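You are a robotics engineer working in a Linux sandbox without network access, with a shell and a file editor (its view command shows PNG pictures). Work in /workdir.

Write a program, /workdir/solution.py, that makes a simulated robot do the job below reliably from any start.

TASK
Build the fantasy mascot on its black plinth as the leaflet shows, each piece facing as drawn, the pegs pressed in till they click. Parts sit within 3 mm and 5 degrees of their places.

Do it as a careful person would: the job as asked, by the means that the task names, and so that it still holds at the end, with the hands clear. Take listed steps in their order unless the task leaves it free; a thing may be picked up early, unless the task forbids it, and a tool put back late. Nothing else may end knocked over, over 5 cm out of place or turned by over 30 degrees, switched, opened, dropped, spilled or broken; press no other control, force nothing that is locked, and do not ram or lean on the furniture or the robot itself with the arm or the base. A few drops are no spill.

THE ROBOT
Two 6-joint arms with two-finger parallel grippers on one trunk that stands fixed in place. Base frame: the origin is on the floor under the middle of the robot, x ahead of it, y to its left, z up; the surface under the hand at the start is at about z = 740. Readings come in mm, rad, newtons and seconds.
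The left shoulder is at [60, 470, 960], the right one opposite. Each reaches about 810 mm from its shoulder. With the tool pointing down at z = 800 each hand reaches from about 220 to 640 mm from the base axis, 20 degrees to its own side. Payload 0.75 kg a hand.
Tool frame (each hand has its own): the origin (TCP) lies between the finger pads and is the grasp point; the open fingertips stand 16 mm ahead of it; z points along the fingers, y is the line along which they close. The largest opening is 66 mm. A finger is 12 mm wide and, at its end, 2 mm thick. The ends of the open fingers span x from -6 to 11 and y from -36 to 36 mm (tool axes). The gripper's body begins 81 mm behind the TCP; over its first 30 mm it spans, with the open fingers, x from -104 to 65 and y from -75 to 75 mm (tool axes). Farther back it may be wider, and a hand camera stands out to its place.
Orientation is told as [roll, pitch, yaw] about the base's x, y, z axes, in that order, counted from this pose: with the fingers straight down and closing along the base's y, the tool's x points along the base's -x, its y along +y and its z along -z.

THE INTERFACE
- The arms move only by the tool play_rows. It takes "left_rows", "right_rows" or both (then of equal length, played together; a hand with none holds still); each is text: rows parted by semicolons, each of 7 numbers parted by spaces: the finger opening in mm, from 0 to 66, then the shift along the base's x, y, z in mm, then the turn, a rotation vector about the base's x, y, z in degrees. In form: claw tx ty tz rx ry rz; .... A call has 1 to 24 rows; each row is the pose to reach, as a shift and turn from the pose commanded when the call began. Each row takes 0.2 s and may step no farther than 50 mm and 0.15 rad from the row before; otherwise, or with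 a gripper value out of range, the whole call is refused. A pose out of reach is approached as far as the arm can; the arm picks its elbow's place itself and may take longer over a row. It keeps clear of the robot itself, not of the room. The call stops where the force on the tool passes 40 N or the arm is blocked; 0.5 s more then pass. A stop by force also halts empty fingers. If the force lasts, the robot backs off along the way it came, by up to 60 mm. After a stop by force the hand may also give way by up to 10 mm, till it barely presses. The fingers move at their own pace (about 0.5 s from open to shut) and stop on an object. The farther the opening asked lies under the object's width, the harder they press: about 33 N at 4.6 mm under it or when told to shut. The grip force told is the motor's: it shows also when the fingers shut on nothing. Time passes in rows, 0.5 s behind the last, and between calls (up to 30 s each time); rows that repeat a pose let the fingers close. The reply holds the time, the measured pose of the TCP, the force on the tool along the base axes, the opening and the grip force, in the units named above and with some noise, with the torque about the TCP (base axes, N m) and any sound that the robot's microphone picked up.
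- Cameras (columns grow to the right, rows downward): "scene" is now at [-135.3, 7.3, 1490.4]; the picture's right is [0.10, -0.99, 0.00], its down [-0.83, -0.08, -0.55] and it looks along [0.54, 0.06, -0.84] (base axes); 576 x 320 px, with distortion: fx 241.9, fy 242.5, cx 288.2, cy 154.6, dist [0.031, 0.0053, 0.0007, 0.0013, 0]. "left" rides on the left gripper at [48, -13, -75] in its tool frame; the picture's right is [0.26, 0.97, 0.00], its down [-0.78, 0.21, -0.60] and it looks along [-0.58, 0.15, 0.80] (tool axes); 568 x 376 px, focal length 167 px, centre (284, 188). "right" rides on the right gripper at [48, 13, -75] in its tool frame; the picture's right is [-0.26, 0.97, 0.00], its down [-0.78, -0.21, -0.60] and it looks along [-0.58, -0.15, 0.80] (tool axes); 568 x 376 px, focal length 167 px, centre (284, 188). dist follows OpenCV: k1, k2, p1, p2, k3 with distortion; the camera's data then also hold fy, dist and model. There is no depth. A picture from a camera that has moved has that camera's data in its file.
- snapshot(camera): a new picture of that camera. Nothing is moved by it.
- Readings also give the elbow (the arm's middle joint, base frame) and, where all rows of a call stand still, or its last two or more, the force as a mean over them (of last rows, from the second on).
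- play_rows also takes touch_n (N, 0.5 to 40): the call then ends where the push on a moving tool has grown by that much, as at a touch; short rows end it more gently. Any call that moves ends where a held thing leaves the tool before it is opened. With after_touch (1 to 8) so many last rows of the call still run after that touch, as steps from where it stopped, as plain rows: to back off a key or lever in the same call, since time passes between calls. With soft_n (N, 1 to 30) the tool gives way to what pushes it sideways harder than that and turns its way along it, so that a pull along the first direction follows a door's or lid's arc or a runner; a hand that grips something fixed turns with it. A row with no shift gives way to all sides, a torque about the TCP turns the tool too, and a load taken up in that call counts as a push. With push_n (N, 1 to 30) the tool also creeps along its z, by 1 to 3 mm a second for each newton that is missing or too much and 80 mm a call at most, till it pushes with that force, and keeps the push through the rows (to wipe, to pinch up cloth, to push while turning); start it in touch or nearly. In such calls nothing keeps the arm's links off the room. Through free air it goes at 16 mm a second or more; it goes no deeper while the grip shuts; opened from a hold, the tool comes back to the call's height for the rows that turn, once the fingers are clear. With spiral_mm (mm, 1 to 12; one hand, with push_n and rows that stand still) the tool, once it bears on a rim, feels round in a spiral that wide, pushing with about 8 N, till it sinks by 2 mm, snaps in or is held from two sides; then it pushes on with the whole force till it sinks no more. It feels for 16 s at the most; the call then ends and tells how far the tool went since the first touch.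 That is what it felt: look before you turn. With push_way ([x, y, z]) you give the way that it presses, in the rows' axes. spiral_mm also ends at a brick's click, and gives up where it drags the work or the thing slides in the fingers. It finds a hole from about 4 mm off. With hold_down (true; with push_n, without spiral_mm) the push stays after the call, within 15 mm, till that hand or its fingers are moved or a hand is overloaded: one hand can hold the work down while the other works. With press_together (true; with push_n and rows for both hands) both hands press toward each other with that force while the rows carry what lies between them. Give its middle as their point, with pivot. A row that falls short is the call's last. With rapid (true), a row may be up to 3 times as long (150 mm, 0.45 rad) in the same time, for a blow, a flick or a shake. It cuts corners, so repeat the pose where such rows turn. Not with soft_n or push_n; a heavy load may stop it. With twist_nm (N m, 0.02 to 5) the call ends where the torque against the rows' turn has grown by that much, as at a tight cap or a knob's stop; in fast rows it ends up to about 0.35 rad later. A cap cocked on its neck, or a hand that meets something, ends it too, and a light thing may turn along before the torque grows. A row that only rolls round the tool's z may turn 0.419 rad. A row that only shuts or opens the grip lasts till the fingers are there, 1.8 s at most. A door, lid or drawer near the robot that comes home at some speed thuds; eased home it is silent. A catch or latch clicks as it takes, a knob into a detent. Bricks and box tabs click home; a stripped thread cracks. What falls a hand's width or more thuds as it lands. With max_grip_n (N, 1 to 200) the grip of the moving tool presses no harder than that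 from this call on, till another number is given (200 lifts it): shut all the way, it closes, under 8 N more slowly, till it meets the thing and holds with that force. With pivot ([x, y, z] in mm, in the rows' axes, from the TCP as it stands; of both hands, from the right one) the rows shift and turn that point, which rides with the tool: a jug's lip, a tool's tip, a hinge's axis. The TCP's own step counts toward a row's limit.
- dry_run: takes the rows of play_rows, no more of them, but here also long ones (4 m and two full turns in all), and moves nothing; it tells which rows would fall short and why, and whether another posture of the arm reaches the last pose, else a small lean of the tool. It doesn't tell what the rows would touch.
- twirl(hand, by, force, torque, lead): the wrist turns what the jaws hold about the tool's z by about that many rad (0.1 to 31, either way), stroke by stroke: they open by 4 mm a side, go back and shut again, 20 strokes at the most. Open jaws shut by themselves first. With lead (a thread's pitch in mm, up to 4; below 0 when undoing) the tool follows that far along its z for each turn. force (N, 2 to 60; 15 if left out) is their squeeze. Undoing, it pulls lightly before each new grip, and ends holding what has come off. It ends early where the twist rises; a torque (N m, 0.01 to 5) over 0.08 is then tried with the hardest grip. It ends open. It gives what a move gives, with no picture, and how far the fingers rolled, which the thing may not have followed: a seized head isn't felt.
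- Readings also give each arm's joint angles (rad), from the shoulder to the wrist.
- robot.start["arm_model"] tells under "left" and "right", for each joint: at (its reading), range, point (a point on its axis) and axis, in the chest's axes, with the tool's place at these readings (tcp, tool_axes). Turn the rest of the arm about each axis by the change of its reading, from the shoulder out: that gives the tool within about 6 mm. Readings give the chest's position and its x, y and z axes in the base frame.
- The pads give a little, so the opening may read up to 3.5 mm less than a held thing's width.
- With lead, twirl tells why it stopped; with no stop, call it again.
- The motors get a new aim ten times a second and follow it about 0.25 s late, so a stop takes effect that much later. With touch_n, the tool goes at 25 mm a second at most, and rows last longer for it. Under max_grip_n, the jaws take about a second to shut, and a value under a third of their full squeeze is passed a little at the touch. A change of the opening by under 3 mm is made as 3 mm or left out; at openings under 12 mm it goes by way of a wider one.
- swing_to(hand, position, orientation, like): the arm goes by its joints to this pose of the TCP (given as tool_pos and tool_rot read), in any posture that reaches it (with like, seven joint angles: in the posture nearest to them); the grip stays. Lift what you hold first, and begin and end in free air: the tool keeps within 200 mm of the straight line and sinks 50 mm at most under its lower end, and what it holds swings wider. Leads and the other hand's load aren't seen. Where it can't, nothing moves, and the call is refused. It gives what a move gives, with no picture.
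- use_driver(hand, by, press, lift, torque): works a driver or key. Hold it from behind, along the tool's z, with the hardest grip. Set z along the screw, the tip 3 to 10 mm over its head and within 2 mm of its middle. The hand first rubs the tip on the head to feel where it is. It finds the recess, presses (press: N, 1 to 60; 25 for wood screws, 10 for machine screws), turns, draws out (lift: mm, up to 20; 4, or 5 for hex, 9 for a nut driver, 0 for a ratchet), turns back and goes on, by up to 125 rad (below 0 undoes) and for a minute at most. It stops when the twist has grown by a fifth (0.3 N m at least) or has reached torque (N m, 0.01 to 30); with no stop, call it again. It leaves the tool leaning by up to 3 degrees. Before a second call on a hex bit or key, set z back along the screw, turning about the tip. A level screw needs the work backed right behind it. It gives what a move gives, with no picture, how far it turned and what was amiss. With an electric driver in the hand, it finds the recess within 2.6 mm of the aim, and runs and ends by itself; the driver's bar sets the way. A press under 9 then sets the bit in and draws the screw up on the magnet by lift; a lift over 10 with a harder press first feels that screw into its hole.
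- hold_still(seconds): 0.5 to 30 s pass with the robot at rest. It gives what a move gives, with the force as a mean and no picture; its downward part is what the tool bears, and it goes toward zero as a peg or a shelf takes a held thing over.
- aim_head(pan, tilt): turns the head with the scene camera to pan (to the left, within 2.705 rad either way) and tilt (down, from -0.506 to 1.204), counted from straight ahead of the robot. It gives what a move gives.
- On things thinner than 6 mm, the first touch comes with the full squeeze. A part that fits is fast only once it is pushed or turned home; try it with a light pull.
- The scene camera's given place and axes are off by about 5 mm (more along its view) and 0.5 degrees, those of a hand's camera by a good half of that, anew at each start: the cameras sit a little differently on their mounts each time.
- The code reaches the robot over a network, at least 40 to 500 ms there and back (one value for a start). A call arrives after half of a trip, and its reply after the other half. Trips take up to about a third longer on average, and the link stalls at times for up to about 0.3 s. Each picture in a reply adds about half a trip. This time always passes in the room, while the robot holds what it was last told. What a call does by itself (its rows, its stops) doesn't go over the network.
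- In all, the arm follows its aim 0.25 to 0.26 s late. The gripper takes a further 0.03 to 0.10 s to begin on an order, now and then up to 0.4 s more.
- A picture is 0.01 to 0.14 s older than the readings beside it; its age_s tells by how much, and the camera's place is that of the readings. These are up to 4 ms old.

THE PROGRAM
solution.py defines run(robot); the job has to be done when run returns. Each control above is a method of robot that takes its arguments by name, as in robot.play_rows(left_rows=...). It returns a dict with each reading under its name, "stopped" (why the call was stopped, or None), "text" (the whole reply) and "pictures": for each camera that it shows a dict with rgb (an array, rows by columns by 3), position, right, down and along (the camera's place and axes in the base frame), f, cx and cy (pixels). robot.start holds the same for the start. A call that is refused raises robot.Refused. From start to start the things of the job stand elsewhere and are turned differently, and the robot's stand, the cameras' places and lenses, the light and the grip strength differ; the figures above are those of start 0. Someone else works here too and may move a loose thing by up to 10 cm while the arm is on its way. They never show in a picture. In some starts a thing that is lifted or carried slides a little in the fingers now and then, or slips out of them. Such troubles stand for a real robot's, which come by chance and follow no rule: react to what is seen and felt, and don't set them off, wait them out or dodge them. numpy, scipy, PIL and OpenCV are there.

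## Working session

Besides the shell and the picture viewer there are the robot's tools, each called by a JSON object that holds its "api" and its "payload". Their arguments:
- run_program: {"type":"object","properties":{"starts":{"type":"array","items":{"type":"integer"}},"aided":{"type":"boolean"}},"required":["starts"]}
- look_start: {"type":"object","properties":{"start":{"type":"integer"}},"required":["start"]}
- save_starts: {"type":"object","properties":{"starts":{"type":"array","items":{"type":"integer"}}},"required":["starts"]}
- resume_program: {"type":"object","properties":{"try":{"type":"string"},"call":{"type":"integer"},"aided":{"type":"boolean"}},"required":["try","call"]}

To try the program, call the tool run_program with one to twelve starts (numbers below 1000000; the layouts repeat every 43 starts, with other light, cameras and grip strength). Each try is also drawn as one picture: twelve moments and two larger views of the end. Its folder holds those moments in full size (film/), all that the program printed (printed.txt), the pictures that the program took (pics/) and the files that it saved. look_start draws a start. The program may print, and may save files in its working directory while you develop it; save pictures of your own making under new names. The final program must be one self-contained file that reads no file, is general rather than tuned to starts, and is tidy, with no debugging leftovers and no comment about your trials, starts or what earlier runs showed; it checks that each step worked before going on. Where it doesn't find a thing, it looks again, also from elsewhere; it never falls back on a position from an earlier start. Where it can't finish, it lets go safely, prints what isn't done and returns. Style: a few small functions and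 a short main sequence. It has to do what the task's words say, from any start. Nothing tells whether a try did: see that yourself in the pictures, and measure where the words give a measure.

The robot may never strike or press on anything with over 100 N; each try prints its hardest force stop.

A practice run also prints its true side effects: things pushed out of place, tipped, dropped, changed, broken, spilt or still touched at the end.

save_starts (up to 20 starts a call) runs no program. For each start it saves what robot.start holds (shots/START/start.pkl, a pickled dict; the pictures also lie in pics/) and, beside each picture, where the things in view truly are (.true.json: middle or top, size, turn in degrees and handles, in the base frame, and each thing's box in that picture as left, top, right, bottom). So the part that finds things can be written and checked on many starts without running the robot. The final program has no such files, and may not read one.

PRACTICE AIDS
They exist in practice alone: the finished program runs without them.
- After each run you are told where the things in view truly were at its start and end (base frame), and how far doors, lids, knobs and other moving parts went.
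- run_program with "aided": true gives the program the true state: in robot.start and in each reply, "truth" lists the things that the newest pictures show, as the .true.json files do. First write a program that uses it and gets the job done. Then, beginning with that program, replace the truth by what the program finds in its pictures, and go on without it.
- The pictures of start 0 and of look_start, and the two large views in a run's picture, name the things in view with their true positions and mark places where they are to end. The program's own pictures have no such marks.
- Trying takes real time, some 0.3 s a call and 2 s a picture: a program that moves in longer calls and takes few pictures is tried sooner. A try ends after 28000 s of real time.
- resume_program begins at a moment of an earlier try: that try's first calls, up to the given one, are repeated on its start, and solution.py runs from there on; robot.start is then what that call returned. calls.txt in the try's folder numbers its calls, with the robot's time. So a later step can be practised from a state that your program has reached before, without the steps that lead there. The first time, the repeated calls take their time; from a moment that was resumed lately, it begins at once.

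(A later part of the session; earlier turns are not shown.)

```bash
cd /workdir; cat src/k_move.py src/n_grasp.py src/o_plan.py
```

```text
# ---------------------------------------------------------------- keeping clear


class Trouble(Exception):
    """A step did not work out."""


class Stopped(Trouble):
    """A move was cut short."""


def placed(T, balls):
    """Balls (x, y, z, radius) carried by poses."""
    centres = apply(T, balls[..., :3])
    return np.concatenate([centres, np.broadcast_to(balls[..., 3:], centres.shape[:-1] + (1,))], -1)


def padded_hand(opening):
    """The hand's balls with a margin that grows away from the fingertips."""
    balls = hand_balls(opening)
    balls[..., 3] += .035 * np.clip(10 - balls[..., 2], 0, 130)
    return balls


def forearm_balls(side, q):
    points = chain(side, q)[1]
    share = np.linspace(.15, 1, 6)[:, None]
    centres = points[..., 3:4, :] * (1 - share) + points[..., 2:3, :] * share
    return np.concatenate([centres, np.full_like(centres[..., :1], 38)], -1)


def trunk_gap(arm, q):
    """How far a hand stays, by its readings, from the zone that the robot keeps free round its cart and its arms' feet."""
    rail = np.c_[box((-18, 18), (-75, 75), (-80, -110)), np.full(8, 6)]
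    x, y, z, radius = np.moveaxis(placed(chain(arm.side, q - arm.offset)[0], np.r_[PALM, rail, [[0, 0, 0, 20]]]), -1, 0)
    sides = np.array([[x - 175, z - 833], [np.hypot(x - 14, np.abs(y) - 470) - 147, z - 889]])
    return (np.hypot(*np.maximum(sides, 0).swapaxes(0, 1)).min(0) - radius).min(-1)


@lru_cache
def piece_balls(kind):
    points = cloud(kind, 3.)[0]
    points = points[np.unique(np.floor(points / (12 if kind == 'body' else 6)), axis=0, return_index=True)[1]]
    return np.c_[points, np.ones(len(points))]


def ball_skins(balls):
    skins = []
    for *centre, radius in balls:
        k = np.arange(int(min(8 + 4 * radius, 120))) + .5
        z = 1 - 2 * k / len(k)
        skins.append(centre + radius * np.c_[np.sqrt(1 - z * z) * np.cos(2.4 * k), np.sqrt(1 - z * z) * np.sin(2.4 * k), z])
    return np.vstack(skins)


class Obstacles:
    """The room as it is now, less some things, with some arms in it and with things that are yet to come."""

    def __init__(self, world, without=(), arms=(), coming=()):
        points = [thing.points() for thing in [*world.things[1:], *coming] if thing not in without]
        for arm in arms:
            points += [ball_skins(np.r_[placed(arm.tool, hand_balls(arm.claw if arm.load is None else arm.opening)),
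                                        forearm_balls(arm.side, arm.q)])]
        self.tree = cKDTree(np.vstack(points + [world.clutter, np.zeros(3)]), balanced_tree=False)
        self.solids = world.blocks() + [planes_of(leaflet_corners(world.leaflet))]
        self.walls = np.maximum(np.abs(world.extent[:, 1]) + 135, 605)

    def gaps(self, balls, limit, table=TABLE):
        """The least clearance of each set of balls, counted up to a limit."""
        centres, radii = balls[..., :3], balls[..., 3]
        gaps = np.min([centres[..., 2] - table, centres[..., 1] + self.walls[0], self.walls[1] - centres[..., 1]], 0)
        for planes in self.solids:
            gaps = np.minimum(gaps, (centres @ planes[:, :3].T + planes[:, 3]).max(-1))
        for chosen in (radii < 6, (radii >= 6) & (radii < 20), radii >= 20):
            if chosen.any():
                near = self.tree.query(centres[chosen], distance_upper_bound=radii[chosen].max() + limit)[0]
                gaps[chosen] = np.minimum(gaps[chosen], near)
        return np.minimum((gaps - radii).min(-1), limit)

    def room(self, arm, q, limit=25):
        """The clearance of an arm and its load at joint angles."""
        T = chain(arm.side, q)[0]
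        balls = padded_hand(arm.claw) if arm.load is None else np.r_[
            padded_hand(arm.opening), placed(arm.grip, piece_balls(arm.load.kind))]
        gaps = self.gaps(np.concatenate([placed(T, balls), forearm_balls(arm.side, q)], -2), limit)
        return np.minimum(gaps, 4 * trunk_gap(arm, q))


def effort(q, other):
    """About how many rows a move between joint angles takes."""
    return norm((q - other) * [11, 11, 9, 5, 5, 5])


def route(obstacles, arm, goal):
    """A free way in joint space: straight, over the top, or by a random detour. None if there is none."""
    start, rise = arm.q, np.array([0, -1., 0, 0, 0, 0])
    ends = obstacles.room(arm, np.array([start, goal]))
    ways = [[start, start + a * rise, goal + b * rise, goal] for a, b in product((0, .1, .22, .4, .7), repeat=2)]
    for _ in range(150):
        a, b = RANDOM.normal(size=(2, 6)) * [.2, .2, .2, .5, .4, .5] * RANDOM.uniform(.2, 1.3)
        ways.append([start, np.clip(start + a + .15 * rise, LOWEST, HIGHEST),
                     np.clip(goal + b + .15 * rise, LOWEST, HIGHEST), goal])
    for way in sorted(np.array(ways), key=lambda way: effort(way[1:], way[:-1]).sum()):
        for pace in (1.5, .25):
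            steps = row_steps(arm.side, way, pace)
            tips = chain(arm.side, np.r_[[start], steps])[0][:, :3, 3]
            gone = np.cumsum(norm(np.diff(tips, axis=0)))
            needed = np.minimum(20, np.minimum(ends[0] + .2 * gone, ends[1] + .2 * (gone[-1] - gone)) - 4)
            if (obstacles.room(arm, steps) < needed).any():
                break
        else:
            return way


# ---------------------------------------------------------------- steering the soft arms

STIFFNESS = np.array([85., 285, 255, 60, 90, 15])


def lead(side, q, motion):
    """By how much the aims must lead the joints to make up for sag and for friction against a motion."""
    T, points, axes = chain(side, q)
    elbow, wrist = points[..., 2, :], points[..., 3, :]
    masses = (1, 7.8, .8 * elbow + .2 * points[..., 0, :]), (2, 7.4, .4 * elbow + .6 * wrist), (
        5, 8.8, wrist + 110 * T[..., :3, 2] - 8 * T[..., :3, 0])
    load = sum(force / 1000 * (np.cross(middle[..., None, :] - points, -UP) * axes).sum(-1) * (np.arange(6) <= last)
               for last, force, middle in masses)
    band = np.array([2.7, 4, 7.7, 4.3, 3.5, 3.5]) + np.array([0, 1.25, 0, 0, 0, 0]) * np.abs(load)
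    return (band * np.tanh(motion / .002) - np.array([0, 2.35, 2.2, 9, 2, 0]) * load) / 1000


def resting_aim(arm, q):
    return q - arm.offset + lead(arm.side, q, 0)


def aims_along(arm, way, pace=1.):
    """The rows' aims that take an arm along a way of true joint angles."""
    dense = [np.linspace(a, b, 6)[1:] for a, b in zip(way, way[1:])]
    motion = np.repeat(np.diff(way, axis=0), 5, axis=0)
    dense = np.vstack(dense)
    aims = dense - arm.offset + lead(arm.side, dense, motion) + arm.trim
    return row_steps(arm.side, np.r_[[arm.aim], aims], pace)


def check_hold(arm, lost=False):
    if arm.load and (lost or arm.opening < 1.5):
        kind, arm.load = arm.load.kind, None
        raise Trouble('the %s slipped out of the fingers' % kind)


def follow(ways, pace=1., still=False, **options):
    """Moves arms along their ways. With still, the aims end where friction holds the joints best."""
    aims = {arm: aims_along(arm, way, pace) for arm, way in ways.items()}
    if still:
        for arm, way in ways.items():
            middle = resting_aim(arm, way[-1]) + arm.trim
            aims[arm] = np.r_[aims[arm], [aims[arm][-1]] * 2, [middle]]
    reply = play(aims, rest=0 if still else 1, **options)
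    for arm, way in ways.items(): note_move(arm, way, still)  # DEV
    for arm in ways:
        check_hold(arm, '%s hand): the held thing left' % arm.name in reply['text'])
    if cut_short(reply):
        raise Stopped('the arm was stopped')


def straight(arm, *poses):
    """The way on which the tool goes from pose to pose in straight lines."""
    way, here = [arm.q], arm.tool
    for T in poses:
        count = int(norm(T[:3, 3] - here[:3, 3]) / 15) + 1
        step = step_of(inv(here) @ T)
        way += list(joints_for(arm.side, here @ step_pose(np.linspace(0, 1, count + 1)[1:, None] * step)))
        here = T
    if slack(np.array(way[1:])).min() < -.12 or np.abs(np.diff(way, axis=0)).max() > .6:
        raise Trouble('a pose is out of reach')
    return np.array(way)


def glide(arm, *poses, pace=.5, still=False, **options):
    follow({arm: straight(arm, *poses)}, pace, still, **options)


def home(arm):
    return joints_for(arm.side, pose(spin(1, -.5) @ DOWN, [330, 480 * arm.side, 1010]))


def arm_balls(arm, q):
    return np.concatenate([placed(chain(arm.side, q)[0], hand_balls(66.)), forearm_balls(arm.side, q)], -2)


def between(balls, others):
    return (cdist(balls[:, :3], others[:, :3]) - balls[:, 3:] - others[:, 3]).min()


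def make_room(world, arm, *postures):
    """Sends the other arm home if it is near where an arm has to go."""
    other = arm.other
    if min(between(arm_balls(arm, q), arm_balls(other, other.q)) for q in postures) < 70:
        travel(world, other, home(other))


def free_way(world, arm, goal):
    """A free way to joint angles; the other arm makes room if it has to."""
    way = route(Obstacles(world, [arm.load], [arm.other]), arm, goal)
    if way is None and effort(arm.other.q, home(arm.other)) > 1:
        aside = route(Obstacles(world, [arm.other.load], [arm]), arm.other, home(arm.other))
        if aside is not None:
            follow({arm.other: aside})
            way = route(Obstacles(world, [arm.load], [arm.other]), arm, goal)
    if way is None:
        raise Trouble('there is no free way')
    return way


def travel(world, arm, goal, still=False):
    """Takes an arm to joint angles. After a stop it backs off, and goes on more slowly."""
    arm.trim, way = np.zeros(6), free_way(world, arm, goal)
    try:
        follow({arm: way}, still=still)
    except Stopped:
        steps = np.r_[way[:1], row_steps(arm.side, way)]
        follow({arm: np.array([arm.q, steps[max(effort(steps, arm.q).argmin() - 2, 0)]])}, .4)
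        follow({arm: free_way(world, arm, goal)}, .4, still)
    if arm.astray or norm(arm.tool[:3, 3] - chain(arm.side, goal)[0][:3, 3]) > 17:
        say('ASTRAY', arm.name, arm.astray, change(chain(arm.side, goal)[0], arm.tool))  # DEV
        arm.resync()


def viewpoints(obstacles, arm, target, distances, lowest=.5, count=1500, room=18):
    """Free joint angles at which the camera has a point in the clear part of its picture, and the lines of sight."""
    bearing, height = RANDOM.uniform([-np.pi, np.sin(lowest)], [np.pi, 1], (count, 2)).T
    R = spin(2, bearing) @ spin(1, np.arccos(height)) @ DOWN @ spin(2, RANDOM.uniform(-np.pi, np.pi, count))
    sight = R @ unit(np.array([-.1, .05 * arm.side, 1]))
    eye = target - sight * RANDOM.uniform(*distances, (count, 1))
    q = joints_for(arm.side, pose(R, eye - R @ arm.lens[:3, 3]))
    keep = np.flatnonzero(slack(q) > .05)
    keep = keep[obstacles.room(arm, q[keep], room + 1) > room]
    return q[keep], sight[keep]


def look_at(world, arms, target, distances, sights=()):
    """A picture of a point by the arm that gets there most easily, from another side than the given lines of sight."""
    options = []
    for arm in arms:
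        q, sight = viewpoints(Obstacles(world, [arm.load]), arm, target, distances, .75)
        costs = effort(q, arm.q) + 4 * sight[:, 2] + sum(30 * np.maximum(.6 - norm(sight - old), 0) for old in sights)
        options += [(costs[i] + 3 * np.abs(q[i, 0]), arm, q[i]) for i in np.argsort(costs)[:3]]
    for _, arm, q in sorted(options, key=lambda option: option[0]):
        with suppress(Trouble):
            make_room(world, arm, q)
            travel(world, arm, q)
            return snapshot(world, arm.name)
# ---------------------------------------------------------------- ways to hold a piece

PAD_MIDDLE = 4.
# How far from its middle a heavy piece can be held without swinging.
BALANCE = {'body': 14, 'head': 30}


class Grasps(namedtuple('Grasps', 'G width passage wedge cost')):
    """Poses of the tool in a piece's frame, the widths held, the widths that the fingers pass,
    how much the width grows if the fingers slide down, and their drawbacks."""

    def take(self, chosen):
        return Grasps(*(field[chosen] for field in self))

    def plus(self, cost):
        return self._replace(cost=self.cost + cost).take(np.isfinite(cost))

    def varied(self, count):
        """The best grasps, no two of them alike."""
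        marks = np.c_[self.G[:, :3, 3] / 7, self.G[:, :3, :3].reshape(-1, 9) / .45]
        order, chosen = np.argsort(self.cost), []
        while len(order) and len(chosen) < count:
            chosen.append(order[0])
            order = order[norm(marks[order] - marks[order[0]]) > 1]
        return self.take(np.array(chosen, int))


def fingertips(places):
    """Random poses of the shut hand in which its tips end on places."""
    bearings, rolls, heights = RANDOM.uniform([-np.pi, -np.pi, .52], [np.pi, np.pi, 1], (len(places), 3)).T
    R = spin(2, bearings) @ spin(1, np.arccos(heights)) @ DOWN @ spin(2, rolls)
    G = pose(R, places + np.outer(np.abs(R[:, 2, :2]) @ [6, 2], UP)) @ shift(-PAD_MIDDLE, 0, -16)
    return Grasps(G, *np.zeros((3, len(G))), 3 - 3 * heights)


def stations(kind):
    """Frames along a piece and its pegs: z runs along it, y is a line for the fingers to close on."""
    part = part_of(kind)
    rings = skin(part, np.linspace(0, 1, 200)[:, None], np.arange(4) * part['repeats'] / 4)
    line, wide = rings[:, ::2].mean(1), max(rings[100, :2] - rings[100, 2:], key=norm)
    length = np.r_[0, np.cumsum(norm(np.diff(line, axis=0)))]
    frames = []
    for i in np.searchsorted(length, np.arange(4, length[-1] - 4, 3 + length[-1] / 25)):
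        along = unit(line[i + 1] - line[i - 1])
        for z in [along] + [UP] * int(.5 < along[2] < .97):
            y = unit(np.cross(z, wide))
            frames += list(pose(np.c_[np.cross(y, z), y, z] @ spin(2, np.arange(12) * np.pi / 12), line[i]))
    for x, y, root, tip, _ in part.get('pegs', ()):
        frames += [pose(spin(2, k * np.pi / 2), [x, y, z]) for k in range(2) for z in np.linspace(root, tip, 9)[4:7]]
    return frames


def pad_spots(margin):
    """Points (x, how far it lies back, z) of a finger's inner face, with a margin round it."""
    z = np.minimum(np.r_[20, 14, 12, 10, 8, 6, 4, 1, -2, -6:-60:-5], 16 + margin)
    x0, x1, back, _ = finger_section(z)
    return np.vstack([np.c_[x0 - margin + (x1 - x0 + 2 * margin) * k, back, z] for k in np.linspace(0, 1, 7)])


def relief(points, cell, places):
    """How far points stand out along +y and along -y at places (x, z)."""
    size = int(240 / cell)
    u, v = np.clip(points[:, ::2] / cell + size / 2 + .5, 0, size - 1).astype(int).T
    maps = np.full((2, size * size), -9, np.float32)
    for side, image in zip((1, -1), maps):
        np.maximum.at(image, v * size + u, side * points[:, 1].astype(np.float32))
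    places = (places / cell + size / 2).astype(np.float32)
    return np.array([cv2.remap(image.reshape(size, size), places, None, cv2.INTER_LINEAR) for image in maps])


@lru_cache
def grasps_of(kind):
    """All grasps in which the pads meet a piece squarely."""
    step = 2. if length_of(kind) > 150 else 1.
    angles, depths = np.array(list(product(np.arange(24) * np.pi / 12, (13, 10.5, 7, 2)))).T
    tools = pose(spin(1, angles)) @ pose(p=np.c_[-PAD_MIDDLE + 0 * depths, 0 * depths, -depths])
    spots = np.array([pad_spots(margin) for margin in (0, 2.5, -2.5, 0)])
    places, found = apply(tools, spots.reshape(-1, 3))[..., ::2], []
    for frame in stations(kind):
        slid = places - np.outer(np.repeat([0, 0, 0, 5], spots.shape[1]), frame[2, :3:2])
        heights = relief(apply(inv(frame), cloud(kind, step)[0]), 1.3 * step, slid).reshape(2, len(tools), 4, -1)
        pad = heights[:, :, 0] - spots[0, :, 1]
        reach, outer, inner, below = np.moveaxis((heights - spots[..., 1]).max(3), 2, 0)
        shares = np.maximum(pad - reach[..., None] + .4, 0)
        touch = shares @ spots[0] / shares.sum(2, keepdims=True)
        width, middle = reach.sum(0), (reach[0] - reach[1]) / 2
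        passage = 2 * np.maximum(heights[0, :, :2].max((1, 2)) - middle, heights[1, :, :2].max((1, 2)) + middle)
        cost = (np.maximum(outer - reach, 0) ** 2).sum(0) + (np.maximum(width - inner.sum(0), 0) / .7) ** 2
        cost += (norm(touch[0] - touch[1]) / (2 + width / 8)) ** 2 + (np.maximum(8 - width, 0) / 3) ** 2
        cost += (np.maximum(np.abs(touch[..., 2].mean(0) - 3) - 4, 0) / 7) ** 2
        wedge = (below.sum(0) - width) / 5
        G = frame @ tools @ pose(p=np.outer(middle, [0, 1, 0]))
        found.append([a[(cost < 3) & (passage < 62)] for a in (G, width, passage, wedge, cost)])
    grasps = join(*found)
    tips = apply(inv(grasps.G), hull_of(kind)[::3] + middle_of(kind))
    grasps = grasps.take(~((tips[..., 2] < -60) & (np.abs(tips[..., 0]) < 70)).any(1))
    lever = norm(apply(inv(grasps.G), middle_of(kind))[:, ::2] - [PAD_MIDDLE, 3]) / BALANCE.get(kind, np.inf)
    grasps = grasps.plus(np.where(lever < 2.5, lever ** 2, np.inf))
    grasps = join(grasps, grasps._replace(G=grasps.G @ pose(spin(2, np.pi), [2 * PAD_MIDDLE, 0, 0])))
    from_camera = cKDTree(cloud(kind, 3.)[0]).query(apply(grasps.G, np.array([48, 0, -75])))[0]
    return grasps.plus(short_of(from_camera, 55, 28, 20))
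# ---------------------------------------------------------------- planning the way of a piece

BACK, RISE, HAND_OVER = 42., 30., 2.5
PLAYS = np.array([8., 5.5, 3.])
Seat = namedtuple('Seat', 'kind host place')
# The leaflet's steps: each piece with the one that it sits on, and its place on that.
SEATS = [Seat(*row) for row in (
    *[(kind, 'plinth', (x, y, 0)) for kind, x in (('front leg', -44), ('hind leg', 42)) for y in (-17, 17)],
    ('body', 'plinth', (.5, 0, 86.8)),
    *[('spine', 'body', (-29.5 + 19 * k, 0, z)) for k, z in enumerate((34.6, 37.4, 39, 39.6, 36.3))],
    ('tail', 'body', (65.8, 0, 29.7)), ('flame', 'tail', (23.9, 0, 64.9)),
    ('neck', 'body', (-58.1, 0, 30.8)), ('head', 'neck', (-28.1, 0, 58.8)),
    ('left horn', 'head', (5.6, -10, 22.7)), ('right horn', 'head', (5.6, 10, 22.7)),
    ('left ear', 'head', (31.2, -12, 23.8)), ('right ear', 'head', (31.2, 12, 23.8)),
    ('left wing', 'body', (-20.3, -17, 33)), ('right wing', 'body', (-20.3, 17, 33)))]
# Where a piece's joint lies in its own frame, if not at the origin.
JOINTS = {'body': (0, 0, -28.6), 'head': (16.4, 0, -18.8)}
# Where the fingertips may press on top of a piece.
SPOTS = {'body': [(-44, 0), (42, 0), (0, 0)], 'head': [(16.4, 0)]}


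def host_of(world, seat):
    return next(thing for thing in world.things if thing.kind == seat.host)


def goal_of(world, seat):
    return host_of(world, seat).T @ shift(*seat.place)


def short_of(value, plenty, least, scale):
    """The drawback of a value that is less than plenty; infinite under the least."""
    return np.where(value >= least, (np.maximum(plenty - value, 0) / scale) ** 2, np.inf)


def cheapest(costs, count):
    """The indices of the least of the finite costs."""
    return np.argsort(costs)[:min(np.isfinite(costs).sum(), count)]


def strain(arm, grasps, T, floor=TABLE):
    """The drawback of the postures in which an arm comes to a piece at T, holds it and raises it."""
    tools = T @ grasps.G
    q = joints_for(arm.side, np.array([tools, tools @ shift(z=-BACK), shift(z=RISE) @ tools]))
    tips = tools[:, 2] @ [PAD_MIDDLE, 0, 16, 1] - np.abs(tools[:, 2, :2] * np.c_[6 + 0 * grasps.width, grasps.passage / 2 + 6]).sum(1)
    return short_of(slack(q).min(0), .25, 0, .15) + short_of(tips - floor, 1.5, -3, 1.5)


def crowding(obstacles, arm, grasps, T, floor=None):
    """The drawback of the lack of room round a hand at a piece, and the best opening to come or go with.

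    At a piece that lies on a floor, the fingers want more play and may brush the neighbours.
    """
    care, least, floor = (1, -3.5, floor) if floor else (.3, 0, TABLE)
    tools = T @ grasps.G
    lane = tools @ pose(p=np.outer([0, -12, -BACK], UP))[:, None]
    openings = np.clip(grasps.passage + 2 * PLAYS[:, None], 12, 66) * (grasps.passage > 0)
    shut = obstacles.gaps(placed(pose(p=np.outer([0, RISE / 2], UP))[:, None] @ tools, padded_hand(grasps.width)), 5, floor - 7)
    gaps = np.array([obstacles.gaps(placed(lane, padded_hand(opening)), 5, floor - 7).min(0) for opening in openings])
    costs = short_of(np.minimum(gaps, shut.min(0)), 5, least, 2.8) + care * short_of(openings - grasps.passage, 16 * (openings > 0), 0, 9)
    q = joints_for(arm.side, lane[::2])
    rest = np.minimum(obstacles.gaps(forearm_balls(arm.side, q), 25), 4 * trunk_gap(arm, q)).min(0)
    return costs.min(0) + short_of(rest, 25, 5, 20), openings[costs.argmin(0), np.arange(len(tools))]


def leverage(kind, grasps):
    """The drawback of pressing a piece in from beside its joint, from far above it, or where the fingers slide."""
    lever = apply(grasps.G, np.array([PAD_MIDDLE, 0, 8])) - JOINTS.get(kind, 0)
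    aside, above = norm(lever[:, :2]), lever[:, 2] + 8
    return (aside / 22) ** 2 + (np.maximum(aside - .3 * above, 0) / 10) ** 2 + (above / 80) ** 2 + (
        np.clip(.15 - grasps.wedge, 0, .4) / .2) ** 2


def seatable(obstacles, arm, kind, grasps, goal, count):
    """Those grasps in which an arm can seat a piece, with the drawbacks of that added."""
    grasps = grasps.plus(strain(arm, grasps, goal) + leverage(kind, grasps)).varied(count)
    return grasps.plus(crowding(obstacles, arm, grasps, goal)[0]) if len(grasps.cost) else grasps


def liftable(obstacles, arm, thing, grasps, count):
    """Those grasps in which an arm can lift a piece, with the drawbacks of that added."""
    floor = floor_of(thing)
    grasps = grasps.plus(strain(arm, grasps, thing.T, floor)).varied(count)
    return grasps.plus(crowding(obstacles, arm, grasps, thing.T, floor)[0]) if len(grasps.cost) else grasps


def clash(givers, takers):
    """For each pair of grasps, the drawback of both hands holding the piece at once."""
    def fingers(grasps):
        spans = [placed(grasps.G, hand_balls(opening)) for opening in (grasps.width, grasps.passage + 10)]
        balls = np.concatenate([spans[0], spans[1][:, :-len(PALM)]], 1).astype(np.float32)
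        balls[..., 3] += np.minimum(.35 * balls[..., 3], 5)
        return balls
    facing = givers.G[:, :3, 2] @ takers.G[:, :3, 2].T
    gaps, others = np.full(facing.shape, -1.), fingers(takers)
    for i, balls in enumerate(fingers(givers)):
        chosen = others[facing[i] < .5]
        between = cdist(chosen.reshape(-1, 4)[:, :3], balls[:, :3]) - balls[:, 3]
        gaps[i, facing[i] < .5] = (between.min(1).reshape(chosen.shape[:2]) - chosen[..., 3]).min(1)
    return short_of(gaps, 6, 1, 3.5) + short_of(-facing, 0, -.5, .5)


def takers(obstacles, arm, kind, goal, hand_overs):
    """The grasps with which an arm may take over a piece, with the drawbacks of all that follows."""
    grasps = grasps_of(kind)
    found = seatable(obstacles, arm, kind, grasps, goal, 250).varied(40)
    if hand_overs > 1:
        found = join(found, passed_on(grasps.varied(150), takers(obstacles, arm.other, kind, goal, 1)).varied(40))
    return found.plus(np.full(len(found.cost), HAND_OVER))


def passed_on(grasps, following):
    return grasps.plus((clash(grasps, following) + following.cost).min(1, initial=np.inf))


def join(*lists):
    return Grasps(*(np.concatenate(fields) for fields in zip(*lists)))


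def lowest_of(thing):
    points = thing.points()
    return points[points[:, 2].argmin()]


def in_rack(world, points):
    """Which points lie within a rack."""
    return np.any([(points @ planes[:, :3].T + planes[:, 3]).max(-1) < -3
                   for planes in world.blocks()[:len(world.racks)]], 0)


def floor_of(thing):
    """The table's height at a piece."""
    low = lowest_of(thing)[2]
    return low if low < TABLE + 3 else TABLE


def unlike(grasps, tried):
    """The grasps with a drawback for being like ones that were tried."""
    return grasps.plus(sum(np.exp(-norm(grasps.G[:, :3, 3] - G[:3, 3]) ** 2 / 200 - norm(grasps.G[:, :3, 2] - G[:3, 2]) ** 2)
                           * 3 * (grasps.G[:, :3, 1] @ G[:3, 1]) ** 2 for G in tried) + 0 * grasps.cost)


def plan_picks(world, thing, goal, tried=()):
    """Ways to pick a piece up, each as its drawback, the arm and the grasp."""
    obstacles, floor, plans = Obstacles(world, [thing]), floor_of(thing), []
    for hand_overs, arm in product((0, 1, 2), world.arms):
        if min([plan[0] for plan in plans], default=np.inf) < hand_overs * HAND_OVER + 1.5:
            break
        grasps = grasps_of(thing.kind)
        grasps = unlike(grasps.plus(2 * grasps.cost * in_rack(world, lowest_of(thing))), tried)
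        grasps = grasps.plus(strain(arm, grasps, thing.T, floor))
        if hand_overs == 0:
            grasps = seatable(obstacles, arm, thing.kind, grasps, goal, 200)
        grasps = grasps.varied(200)
        if len(grasps.cost):
            grasps = grasps.plus(crowding(obstacles, arm, grasps, thing.T, floor)[0]).varied(30)
        if hand_overs and len(grasps.cost):
            grasps = passed_on(grasps, takers(obstacles, arm.other, thing.kind, goal, hand_overs))
        plans += [(grasps.cost[i], arm, grasps.take([i]), hand_overs) for i in np.argsort(grasps.cost)[:4]]
    return sorted(plans, key=lambda plan: plan[0])
```

```bash
cd /workdir; cat src/p_hands.py src/r_free.py
```

```text
# ---------------------------------------------------------------- picking up and handing over


def set_claw(arm, opening):
    arm.claw = float(opening)
    play({arm: [arm.aim]})


def steer(arm, T, pace=.3):
    """Moves the tool to a pose, and learns from what is left of the error."""
    glide(arm, T, pace=pace, still=True)
    arm.trim = arm.trim + .3 * np.clip(joints_for(arm.side, T) - arm.q, -.01, .01)


def take_hold(arm, thing, grasp):
    """Goes in from the pose behind a grasp and shuts the fingers on the piece."""
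    T = thing.T @ grasp.G[0]
    for _ in range(4):
        steer(arm, T @ shift(z=-10), .4)
        if norm(apply(inv(T), arm.tool[:3, 3]) + 10 * UP) < 1.2:
            break
    for _ in range(2):
        glide(arm, T, pace=.2, still=True)
        say('  at grasp', change(T, arm.tool), arm.force)  # DEV
        if norm(arm.tool[:3, 3] - T[:3, 3]) < 1.3:
            break
    else:
        play({arm: [resting_aim(arm, arm.q)]})
    opening, grip = arm.claw, inv(arm.tool) @ thing.T
    if norm(arm.tool[:3, 3] - T[:3, 3]) < 7:
        set_claw(arm, 0)
    say('  shut', thing.kind, arm.opening, grasp.width)  # DEV
    if arm.claw or not max(grasp.width[0] - 7, 2) < arm.opening < grasp.width[0] + 6:
        let_go(arm, opening)
        raise Trouble('the fingers missed the %s' % thing.kind)
    grip[1, 3] += grasp.G[0, :3, 1] @ (inv(grip)[:3, 3] - grasp.G[0, :3, 3])
    arm.load, arm.grip, arm.grasp = thing, grip, grasp


def let_go(arm, opening):
    arm.load = None
    set_claw(arm, opening)
    glide(arm, arm.tool @ shift(z=-12), arm.tool @ shift(z=-BACK), pace=.3)


def held(arm):
    """The grasp that a hand has now."""
    return arm.grasp._replace(G=inv(arm.grip)[None], cost=np.zeros(1))


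def holder_of(world):
    return next((arm for arm in world.arms if arm.load), None)


def both_views(world):
    return [snapshot(world, name) for name in SIDES]


def matched(result, limit):
    return (result.misfit < limit) & (result.pixels > 60)


def match(thing, views, sway, spread, pivot, scatter):
    """Fits a thing to views. If that fails, poses scattered about a pivot are tried. Tells whether it matches."""
    start, fronts = thing.T, [view.front([thing]) for view in views]
    result = fit([[thing]], views, [spread], (3, 2, 1.4, 1.4, 1, 1, .7), sway, fronts)
    say('  match', thing.kind, result.misfit, result.pixels, change(inv(pivot) @ start, inv(pivot) @ thing.T))  # DEV
    if matched(result, .4):
        return True
    moves = pivot @ step_pose(RANDOM.uniform(-1, 1, (40, 6)) * scatter) @ inv(pivot)
    trials = [Thing(thing.kind, T) for T in (thing.T, start, *moves @ start)]
    for grains, kept in (((3, 3, 2), 8), ((2, 1.4, 1.4), 2), ((1, 1, 1, .7, .7), 1)):
        results = [fit([[trial]], views, [(6, np.minimum(5 * np.array(spread[1]), .2))], grains, sway, fronts) for trial in trials]
        seen = np.array([result.pixels[0] for result in results])
        order = np.argsort([result.misfit[0] for result in results] + (seen < .4 * np.median(seen)))
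        trials, result = [trials[i] for i in order[:kept]], results[order[0]]
    say('  wide match', result.misfit, seen, change(inv(pivot) @ start, inv(pivot) @ trials[0].T))  # DEV
    thing.T = trials[0].T if matched(result, .45) else start
    return thing.T is not start


def leeway(arm, thing):
    """About what, and how far, a piece may have shifted and turned in a hand or on its own."""
    if arm:
        return arm.tool @ shift(PAD_MIDDLE, 0, 8), [10, 1, 10, .05, .6, .05]
    return shift(*thing.middle), [8, 8, 1, .03, .03, .3]


def sways(views, arm):
    """How far the cameras may be off, if one hand's camera is taken to be right."""
    return [(.3, .002) if view.arm is arm else (2.5, .007) if arm else (1.5, .005) for view in views]


def fit_load(arm, views):
    """Measures how a piece sits in a hand, where it may have slid or swung."""
    check_hold(arm)
    found = match(arm.load, views, sways(views, arm), (2.5, .1), *leeway(arm, arm.load))
    arm.grip = inv(arm.tool) @ arm.load.T
    return found


def come_to(world, arm, thing, grasp, floor=None):
    """Takes an open hand to the pose behind a grasp."""
    arm.claw = crowding(Obstacles(world, [thing]), arm, grasp, thing.T, floor)[1][0]
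    q = joints_for(arm.side, thing.T @ grasp.G[0] @ pose(p=np.outer([-BACK, 0], UP)))
    make_room(world, arm, *q)
    travel(world, arm, q[0])


def come_to_loose(world, arm, thing, grasp):
    """Comes to a piece on the table, and measures from there how it lies."""
    come_to(world, arm, thing, grasp, floor_of(thing))
    if not match(thing, [snapshot(world, arm.name)], (.3, .001), (2, .04), *leeway(None, thing)):
        raise Trouble('the %s is not where it was' % thing.kind)


def grain(view, grid, racked):
    """The fine pattern that a picture shows on a grid of points in the racks' tops."""
    free = (racked & (view.sample(shrink(view.front(), 7), grid) > view.project(grid)[1] - 8)).astype(np.float32)
    seen = np.log(view.sample(view.level(1).mean(2), grid) + 10) * free
    return (blur(seen, 1) / (blur(free, 1) + 1e-3) - blur(seen, 4) / (blur(free, 4) + 1e-3)) * free


def draw_out(world, arm):
    """Wiggles the held piece out of a rack. If the rack comes along, it is set back."""
    T, foot, before = arm.tool, lowest_of(arm.load), snapshot(world, arm.name)
    grid = np.dstack([*np.mgrid[-50.:51, -50:51] + foot[:2, None, None], np.full((101, 101), DECK - 2)])
    racked, height = in_rack(world, grid - 5 * UP), DECK + 8 - foot[2]
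    pattern = grain(before, grid, racked)[4:-4, 4:-4]
    wiggles = [pose(spin(2, .06 * (-1) ** k), foot + .8 * spin(2, 2.1 * k)[0] + 2 * k * UP) @ shift(*-foot) @ T for k in range(7)]
    play({arm: [resting_aim(arm, arm.q)]})
    glide(arm, *wiggles, shift(z=height) @ T, pace=.15)
    after, rise = snapshot(world, arm.name), arm.tool[:3, 3] - T[:3, 3]
    stays, rises = (cv2.matchTemplate(grain(after, grid + moved, racked), pattern, cv2.TM_CCORR_NORMED).max() for moved in (0, rise))
    say('  DRAW', stays, rises, round(height - rise[2], 1), CLOCK[1], change(T, arm.tool), arm.force); dump((world, before, after, grid), 'draw_%d.pkl' % CLOCK[1])  # DEV
    if rises > stays + .12 or rise[2] < height - 5:
        kind = arm.load.kind
        glide(arm, T, pace=.1)
        let_go(arm, arm.grasp.passage[0] + 12)
        raise Trouble('the %s sticks in the rack' % kind)


def pick(world, thing, arm, grasp):
    racked = in_rack(world, lowest_of(thing))
    come_to_loose(world, arm, thing, grasp)
    take_hold(arm, thing, grasp)
    if racked:
        draw_out(world, arm)
    glide(arm, shift(z=RISE - 20 * racked) @ arm.tool, pace=.25)
    fit_load(arm, [snapshot(world, arm.name)])


def meeting(world, giver, grasp):
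    """Joint angles of both arms for a hand-over, the taker's still behind its grasp; None if there are none."""
    taker, count = giver.other, 6000
    tools = pose(Rotation.random(count, RANDOM).as_matrix(), RANDOM.uniform([250, -170, 830], [520, 170, 1050], (count, 3)))
    back = pose(p=np.outer([0, -BACK], UP))[:, None]
    a, b = joints_for(giver.side, tools @ back), joints_for(taker.side, tools @ giver.grip @ grasp.G[0] @ back)
    costs = short_of(np.minimum(slack(a), slack(b)).min(0), .35, .08, .1) + tools[:, 2, 3] / 60 + (
        effort(a[0], giver.q) + effort(b[1], taker.q)) / 12
    obstacles = Obstacles(world, [giver.load])
    for i in cheapest(costs, 80):
        ours, theirs = arm_balls(giver, a[0, i]), arm_balls(taker, b[0, i])
        if (min(obstacles.room(giver, a[:, i]).min(), obstacles.room(taker, b[:, i]).min()) > 24
                and min(between(ours[-6:], theirs), between(ours, theirs[-6:])) > 30):
            return a[0, i], b[1, i]


def hand_over(world, giver, grasp, postures):
    taker, thing = giver.other, giver.load
    make_room(world, giver, postures[0])
    travel(world, giver, postures[0], still=True)
    taker.claw = min(grasp.passage[0] + 12, 66)
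    travel(world, taker, postures[1], still=True)
    views = both_views(world)
    fit_load(giver, views)
    fit([[thing]], views, [(2, .02)], (1, .7, .7), sways(views, taker))
    take_hold(taker, thing, grasp)
    let_go(giver, np.clip(giver.grasp.passage[0] + 10, 12, 66))
    taker.note_pose(chain(taker.side, taker.reading)[0])
    fit_load(taker, both_views(world))


def bring(world, arm, goal, tried):
    """Hands the held piece over till it is in a grasp that can seat it. Returns the arm that has it then."""
    for hand_overs in (2, 1, 1, 0):
        obstacles, kind = Obstacles(world, [arm.load]), arm.load.kind
        stay = seatable(obstacles, arm, kind, held(arm), goal, 1).cost.min(initial=np.inf)
        say('  stay', stay)  # DEV
        if stay < HAND_OVER + 1.5 or stay < np.inf and not hand_overs:
            return arm
        options = unlike(takers(obstacles, arm.other, kind, goal, hand_overs), tried)
        costs = clash(held(arm), options)[0] + options.cost
        say('  options', np.sort(costs)[:4])  # DEV
        for i in np.argsort(costs)[:min((costs < stay - 1).sum(), 8)]:
            postures = meeting(world, arm, options.take([i]))
            if postures:
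                tried.append(options.G[i])
                hand_over(world, arm, options.take([i]), postures)
                arm = arm.other
                break
        else:
            if stay < np.inf:
                return arm
    raise Trouble('no grasp can seat the %s' % kind)


def lay_down(world, arm):
    """Puts the held piece down on a free part of the table."""
    thing, count = arm.load, 4000
    R = spin(2, RANDOM.uniform(-np.pi, np.pi, count)) @ RANDOM.choice(rest_attitudes(thing.kind), count)
    heights = -(R[:, 2] @ hull_of(thing.kind).T).min(1)
    places = np.c_[RANDOM.uniform(*world.extent, (count, 2)), TABLE + heights]
    poses, obstacles = pose(R, places - R @ middle_of(thing.kind)), Obstacles(world, [thing])
    free = obstacles.gaps(placed(poses, piece_balls(thing.kind)[::4]), 45, 0)
    ways = held(arm).take(np.zeros(count, int))._replace(G=poses @ inv(arm.grip))
    reach = norm(places[:, :2] - [60, 470 * arm.side])
    ways = ways.plus(strain(arm, ways, pose()) + short_of(free, 45, 8, 15) + heights / 4 + ((reach - 400) / 150) ** 2
                     + short_of(norm(places - world.plinth.middle), 230, 0, 50)).varied(60)
    way = best_of({arm: ways.plus(crowding(obstacles, arm, ways, pose())[0])})[1]
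    q = joints_for(arm.side, shift(z=RISE) @ way.G[0])
    make_room(world, arm, q)
    travel(world, arm, q)
    glide(arm, way.G[0], pace=.15)
    let_go(arm, crowding(obstacles, arm, way, pose())[1][0])
# ---------------------------------------------------------------- freeing a piece that is hard to get at


def pushes(thing, count):
    """Strokes of a fingertip along the table that move a piece: their starts, their shifts and the piece's moves."""
    points = thing.points() * [1, 1, 0]
    middle, tree = points.mean(0), cKDTree(points)
    ways = spin(2, RANDOM.uniform(-np.pi, np.pi, count))[:, 0]
    starts = RANDOM.choice(points, count) - ways * RANDOM.uniform(6, 50, (count, 1))
    strokes, moves = ways * RANDOM.uniform(20, 85, (count, 1)), pose(p=0 * ways)
    for share in np.linspace(0, 1, 40):
        tips = np.einsum('nij,ni->nj', moves[:, :3, :3], starts + share * strokes - moves[:, :3, 3])
        gaps, nearest = tree.query(tips)
        normals, levers = unit(points[nearest] - tips), points[nearest] - middle
        forces = unit(normals + .4 * np.einsum('nij,ni->nj', moves[:, :3, :3], ways))
        turns = np.cross(levers, forces) / (.7 * points.var(0).sum())
        amounts = np.maximum(5 - gaps, 0) / np.maximum(((forces + np.cross(turns, levers)) * normals).sum(1), .5)
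        moves = moves @ shift(*middle) @ step_pose(np.c_[forces, turns] * amounts[:, None]) @ shift(*-middle)
    keep = (np.abs(tree.query(starts)[0] - 15) < 10) & (norm(apply(moves, middle) - middle) > 8)
    return starts[keep], strokes[keep], moves[keep]


def hardship(world, obstacles, thing):
    """The drawback of the better ways to lift a piece."""
    costs = [liftable(obstacles, arm, thing, grasps_of(thing.kind), 60).cost for arm in world.arms]
    return np.sort(np.r_[np.concatenate(costs), 30, 30, 30])[:3] @ [.7, .2, .1]


def awkwardness(obstacles, kind, poses):
    """A rough drawback of poses of a piece: hemmed in, or far from the shoulders and then crosswise to them."""
    room = obstacles.gaps(placed(poses, piece_balls(kind)[::3]), 25, 0)
    rays = apply(poses, middle_of(kind))[:, :2] - np.array([[[60, 470]], [[60, -470]]])
    across = 1 - (unit(rays) * (poses[:, :2, :3] @ np.linalg.svd(hull_of(kind), full_matrices=False)[2][0])).sum(-1) ** 2
    return short_of(room, 25, -3, 15) + (np.maximum(norm(rays) - 520, 0) * (.015 + .05 * across)).min(0)


def plan_pushes(world, arm, thing):
    """Ways for an arm to push a piece along the table, each as its drawback, the fingers' start, their shift and the outcome."""
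    floor, obstacles = floor_of(thing), Obstacles(world, [thing])
    starts, strokes, moves = pushes(thing, 4000)
    starts[:, 2], ends = floor + 2, moves @ thing.T
    rough = awkwardness(obstacles, thing.kind, ends)
    free = np.flatnonzero(np.isfinite(rough) & (obstacles.gaps(np.c_[starts + 8 * UP, np.zeros(len(ends))][:, None], 5, 0) > 3))
    which = np.resize(free, 20000)
    begin = fingertips(starts[which])
    end = begin._replace(G=pose(p=strokes[which]) @ begin.G)
    costs = begin.cost + strain(arm, begin, pose(), floor) + strain(arm, end, pose(), floor)
    best = cheapest(costs / 2 + rough[which] + RANDOM.uniform(0, 6, len(costs)), 900)
    if not len(best):
        return []
    costs = costs[best] + crowding(Obstacles(world), arm, begin.take(best), pose(), floor)[0] + crowding(
        obstacles, arm, end.take(best), pose(), floor)[0]
    say('  pushes', arm.name, len(starts), len(free), len(best), np.isfinite(costs).sum())  # DEV
    plans = {}
    for k in cheapest(costs / 3 + rough[which[best]], 200):
        i, stroke = best[k], which[best[k]]
        if len(plans) < 25 and stroke not in plans:
            cost = costs[k] / 3 + rough[stroke] / 2 + hardship(world, obstacles, Thing(thing.kind, ends[stroke]))
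            plans[stroke] = cost, begin.take([i])._replace(G=inv(thing.T) @ begin.G[[i]]), strokes[stroke], ends[stroke]
    return plans.values()


def clear_hands(world, keep=False):
    """Lets go of what stands in the mascot, lays down or keeps what is carried, and takes the hands out of the way."""
    for arm in sorted(world.arms, key=lambda arm: arm.load is not None):
        with suppress(Trouble):
            if arm.load and (arm.load.seated or arm.load is arm.other.load):
                release(world, arm)
            elif arm.load:
                glide(arm, shift(z=RISE) @ arm.tool, pace=.3)
        with suppress(Trouble):
            if arm.load and not keep:
                lay_down(world, arm)
        with suppress(Trouble):
            travel(world, arm, home(arm))


def views_of(world, place, distances):
    views, arms = [], [arm for arm in world.arms if not arm.load]
    for _ in range(3):
        view = look_at(world, arms, place, distances, [unit(place - view.C[:3, 3]) for view in views])
        views += [view] if view else []
    return views


def find_again(world, thing):
    """Looks for a loose piece where it was last, and round that place."""
    views = views_of(world, np.r_[thing.middle[:2], min(thing.middle[2], DECK)], (170, 230))
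    if lowest_of(thing)[2] > DECK + 5 or not match(thing, views, (1.2, .004), (4, .1), *leeway(None, thing)):
        world.things.remove(thing)
        take_stock(world, views)


def push(world, arm, thing, start, stroke, outcome):
    come_to_loose(world, arm, thing, start)
    T = thing.T @ start.G[0]
    for _ in range(2):
        steer(arm, T @ shift(z=-14), .4)
    glide(arm, T, shift(*stroke) @ T, pace=.15)
    thing.T = outcome
    glide(arm, shift(*-3 * unit(stroke)) @ arm.tool @ shift(z=-BACK), pace=.3)
    find_again(world, thing)
    say('  PUSHED', stroke.round(), 'off', change(outcome, thing.T), describe(thing), thing in world.things)  # DEV


def set_aside(world, arm, thing, grasp):
    pick(world, thing, arm, grasp)
    lay_down(world, arm)


def plan_asides(world, thing, drawback):
    """Ways to set a piece down elsewhere, each as its drawback, the piece and the deed."""
    options = {arm: liftable(Obstacles(world, [thing]), arm, thing, grasps_of(thing.kind), 200) for arm in world.arms}
    return [(grasps.cost[i] + drawback, thing, partial(set_aside, world, arm, thing, grasps.take([i])))
            for arm, grasps in options.items() for i in cheapest(grasps.cost, 1)]


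def best_move(world, thing):
    """The best way to make a piece easier to get at: pushing it, or setting it or a neighbour aside."""
    plans = [(np.inf, thing, None)] + plan_asides(world, thing, 7)
    if lowest_of(thing)[2] < TABLE + 8 and not in_rack(world, lowest_of(thing)):
        plans += [(cost, thing, partial(push, world, arm, thing, *how))
                  for arm in world.arms for cost, *how in plan_pushes(world, arm, thing)]
    for other in world.things[1:]:
        if other is not thing and not other.seated and norm(other.middle - thing.middle) < 130:
            plans += plan_asides(world, other, 3 + hardship(world, Obstacles(world, [thing, other]), thing))
    return min(plans, key=lambda plan: plan[0])


def clear_site(world):
    """Sets aside the pieces that the growing mascot would shut in."""
    poses, mascot, loose = {'plinth': world.plinth.T}, [], world.things[1:]
    for seat in SEATS:
        thing = next((thing for thing in loose if thing.kind == seat.kind), None)
        if thing:
            loose.remove(thing)
            later = hardship(world, Obstacles(world, [thing], coming=mascot), thing)
            if later > 7 and later > hardship(world, Obstacles(world, [thing]), thing) + 3:
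                cost, _, deed = min(plan_asides(world, thing, 0), key=lambda plan: plan[0])
                say('SITE', describe(thing), later, cost)  # DEV
                try:
                    deed()
                except Trouble as trouble:
                    trouble_dump(world, trouble)  # DEV
                    clear_hands(world)
        poses[seat.kind] = poses[seat.host] @ shift(*seat.place)
        mascot.append(Thing(seat.kind, poses[seat.kind]))
```

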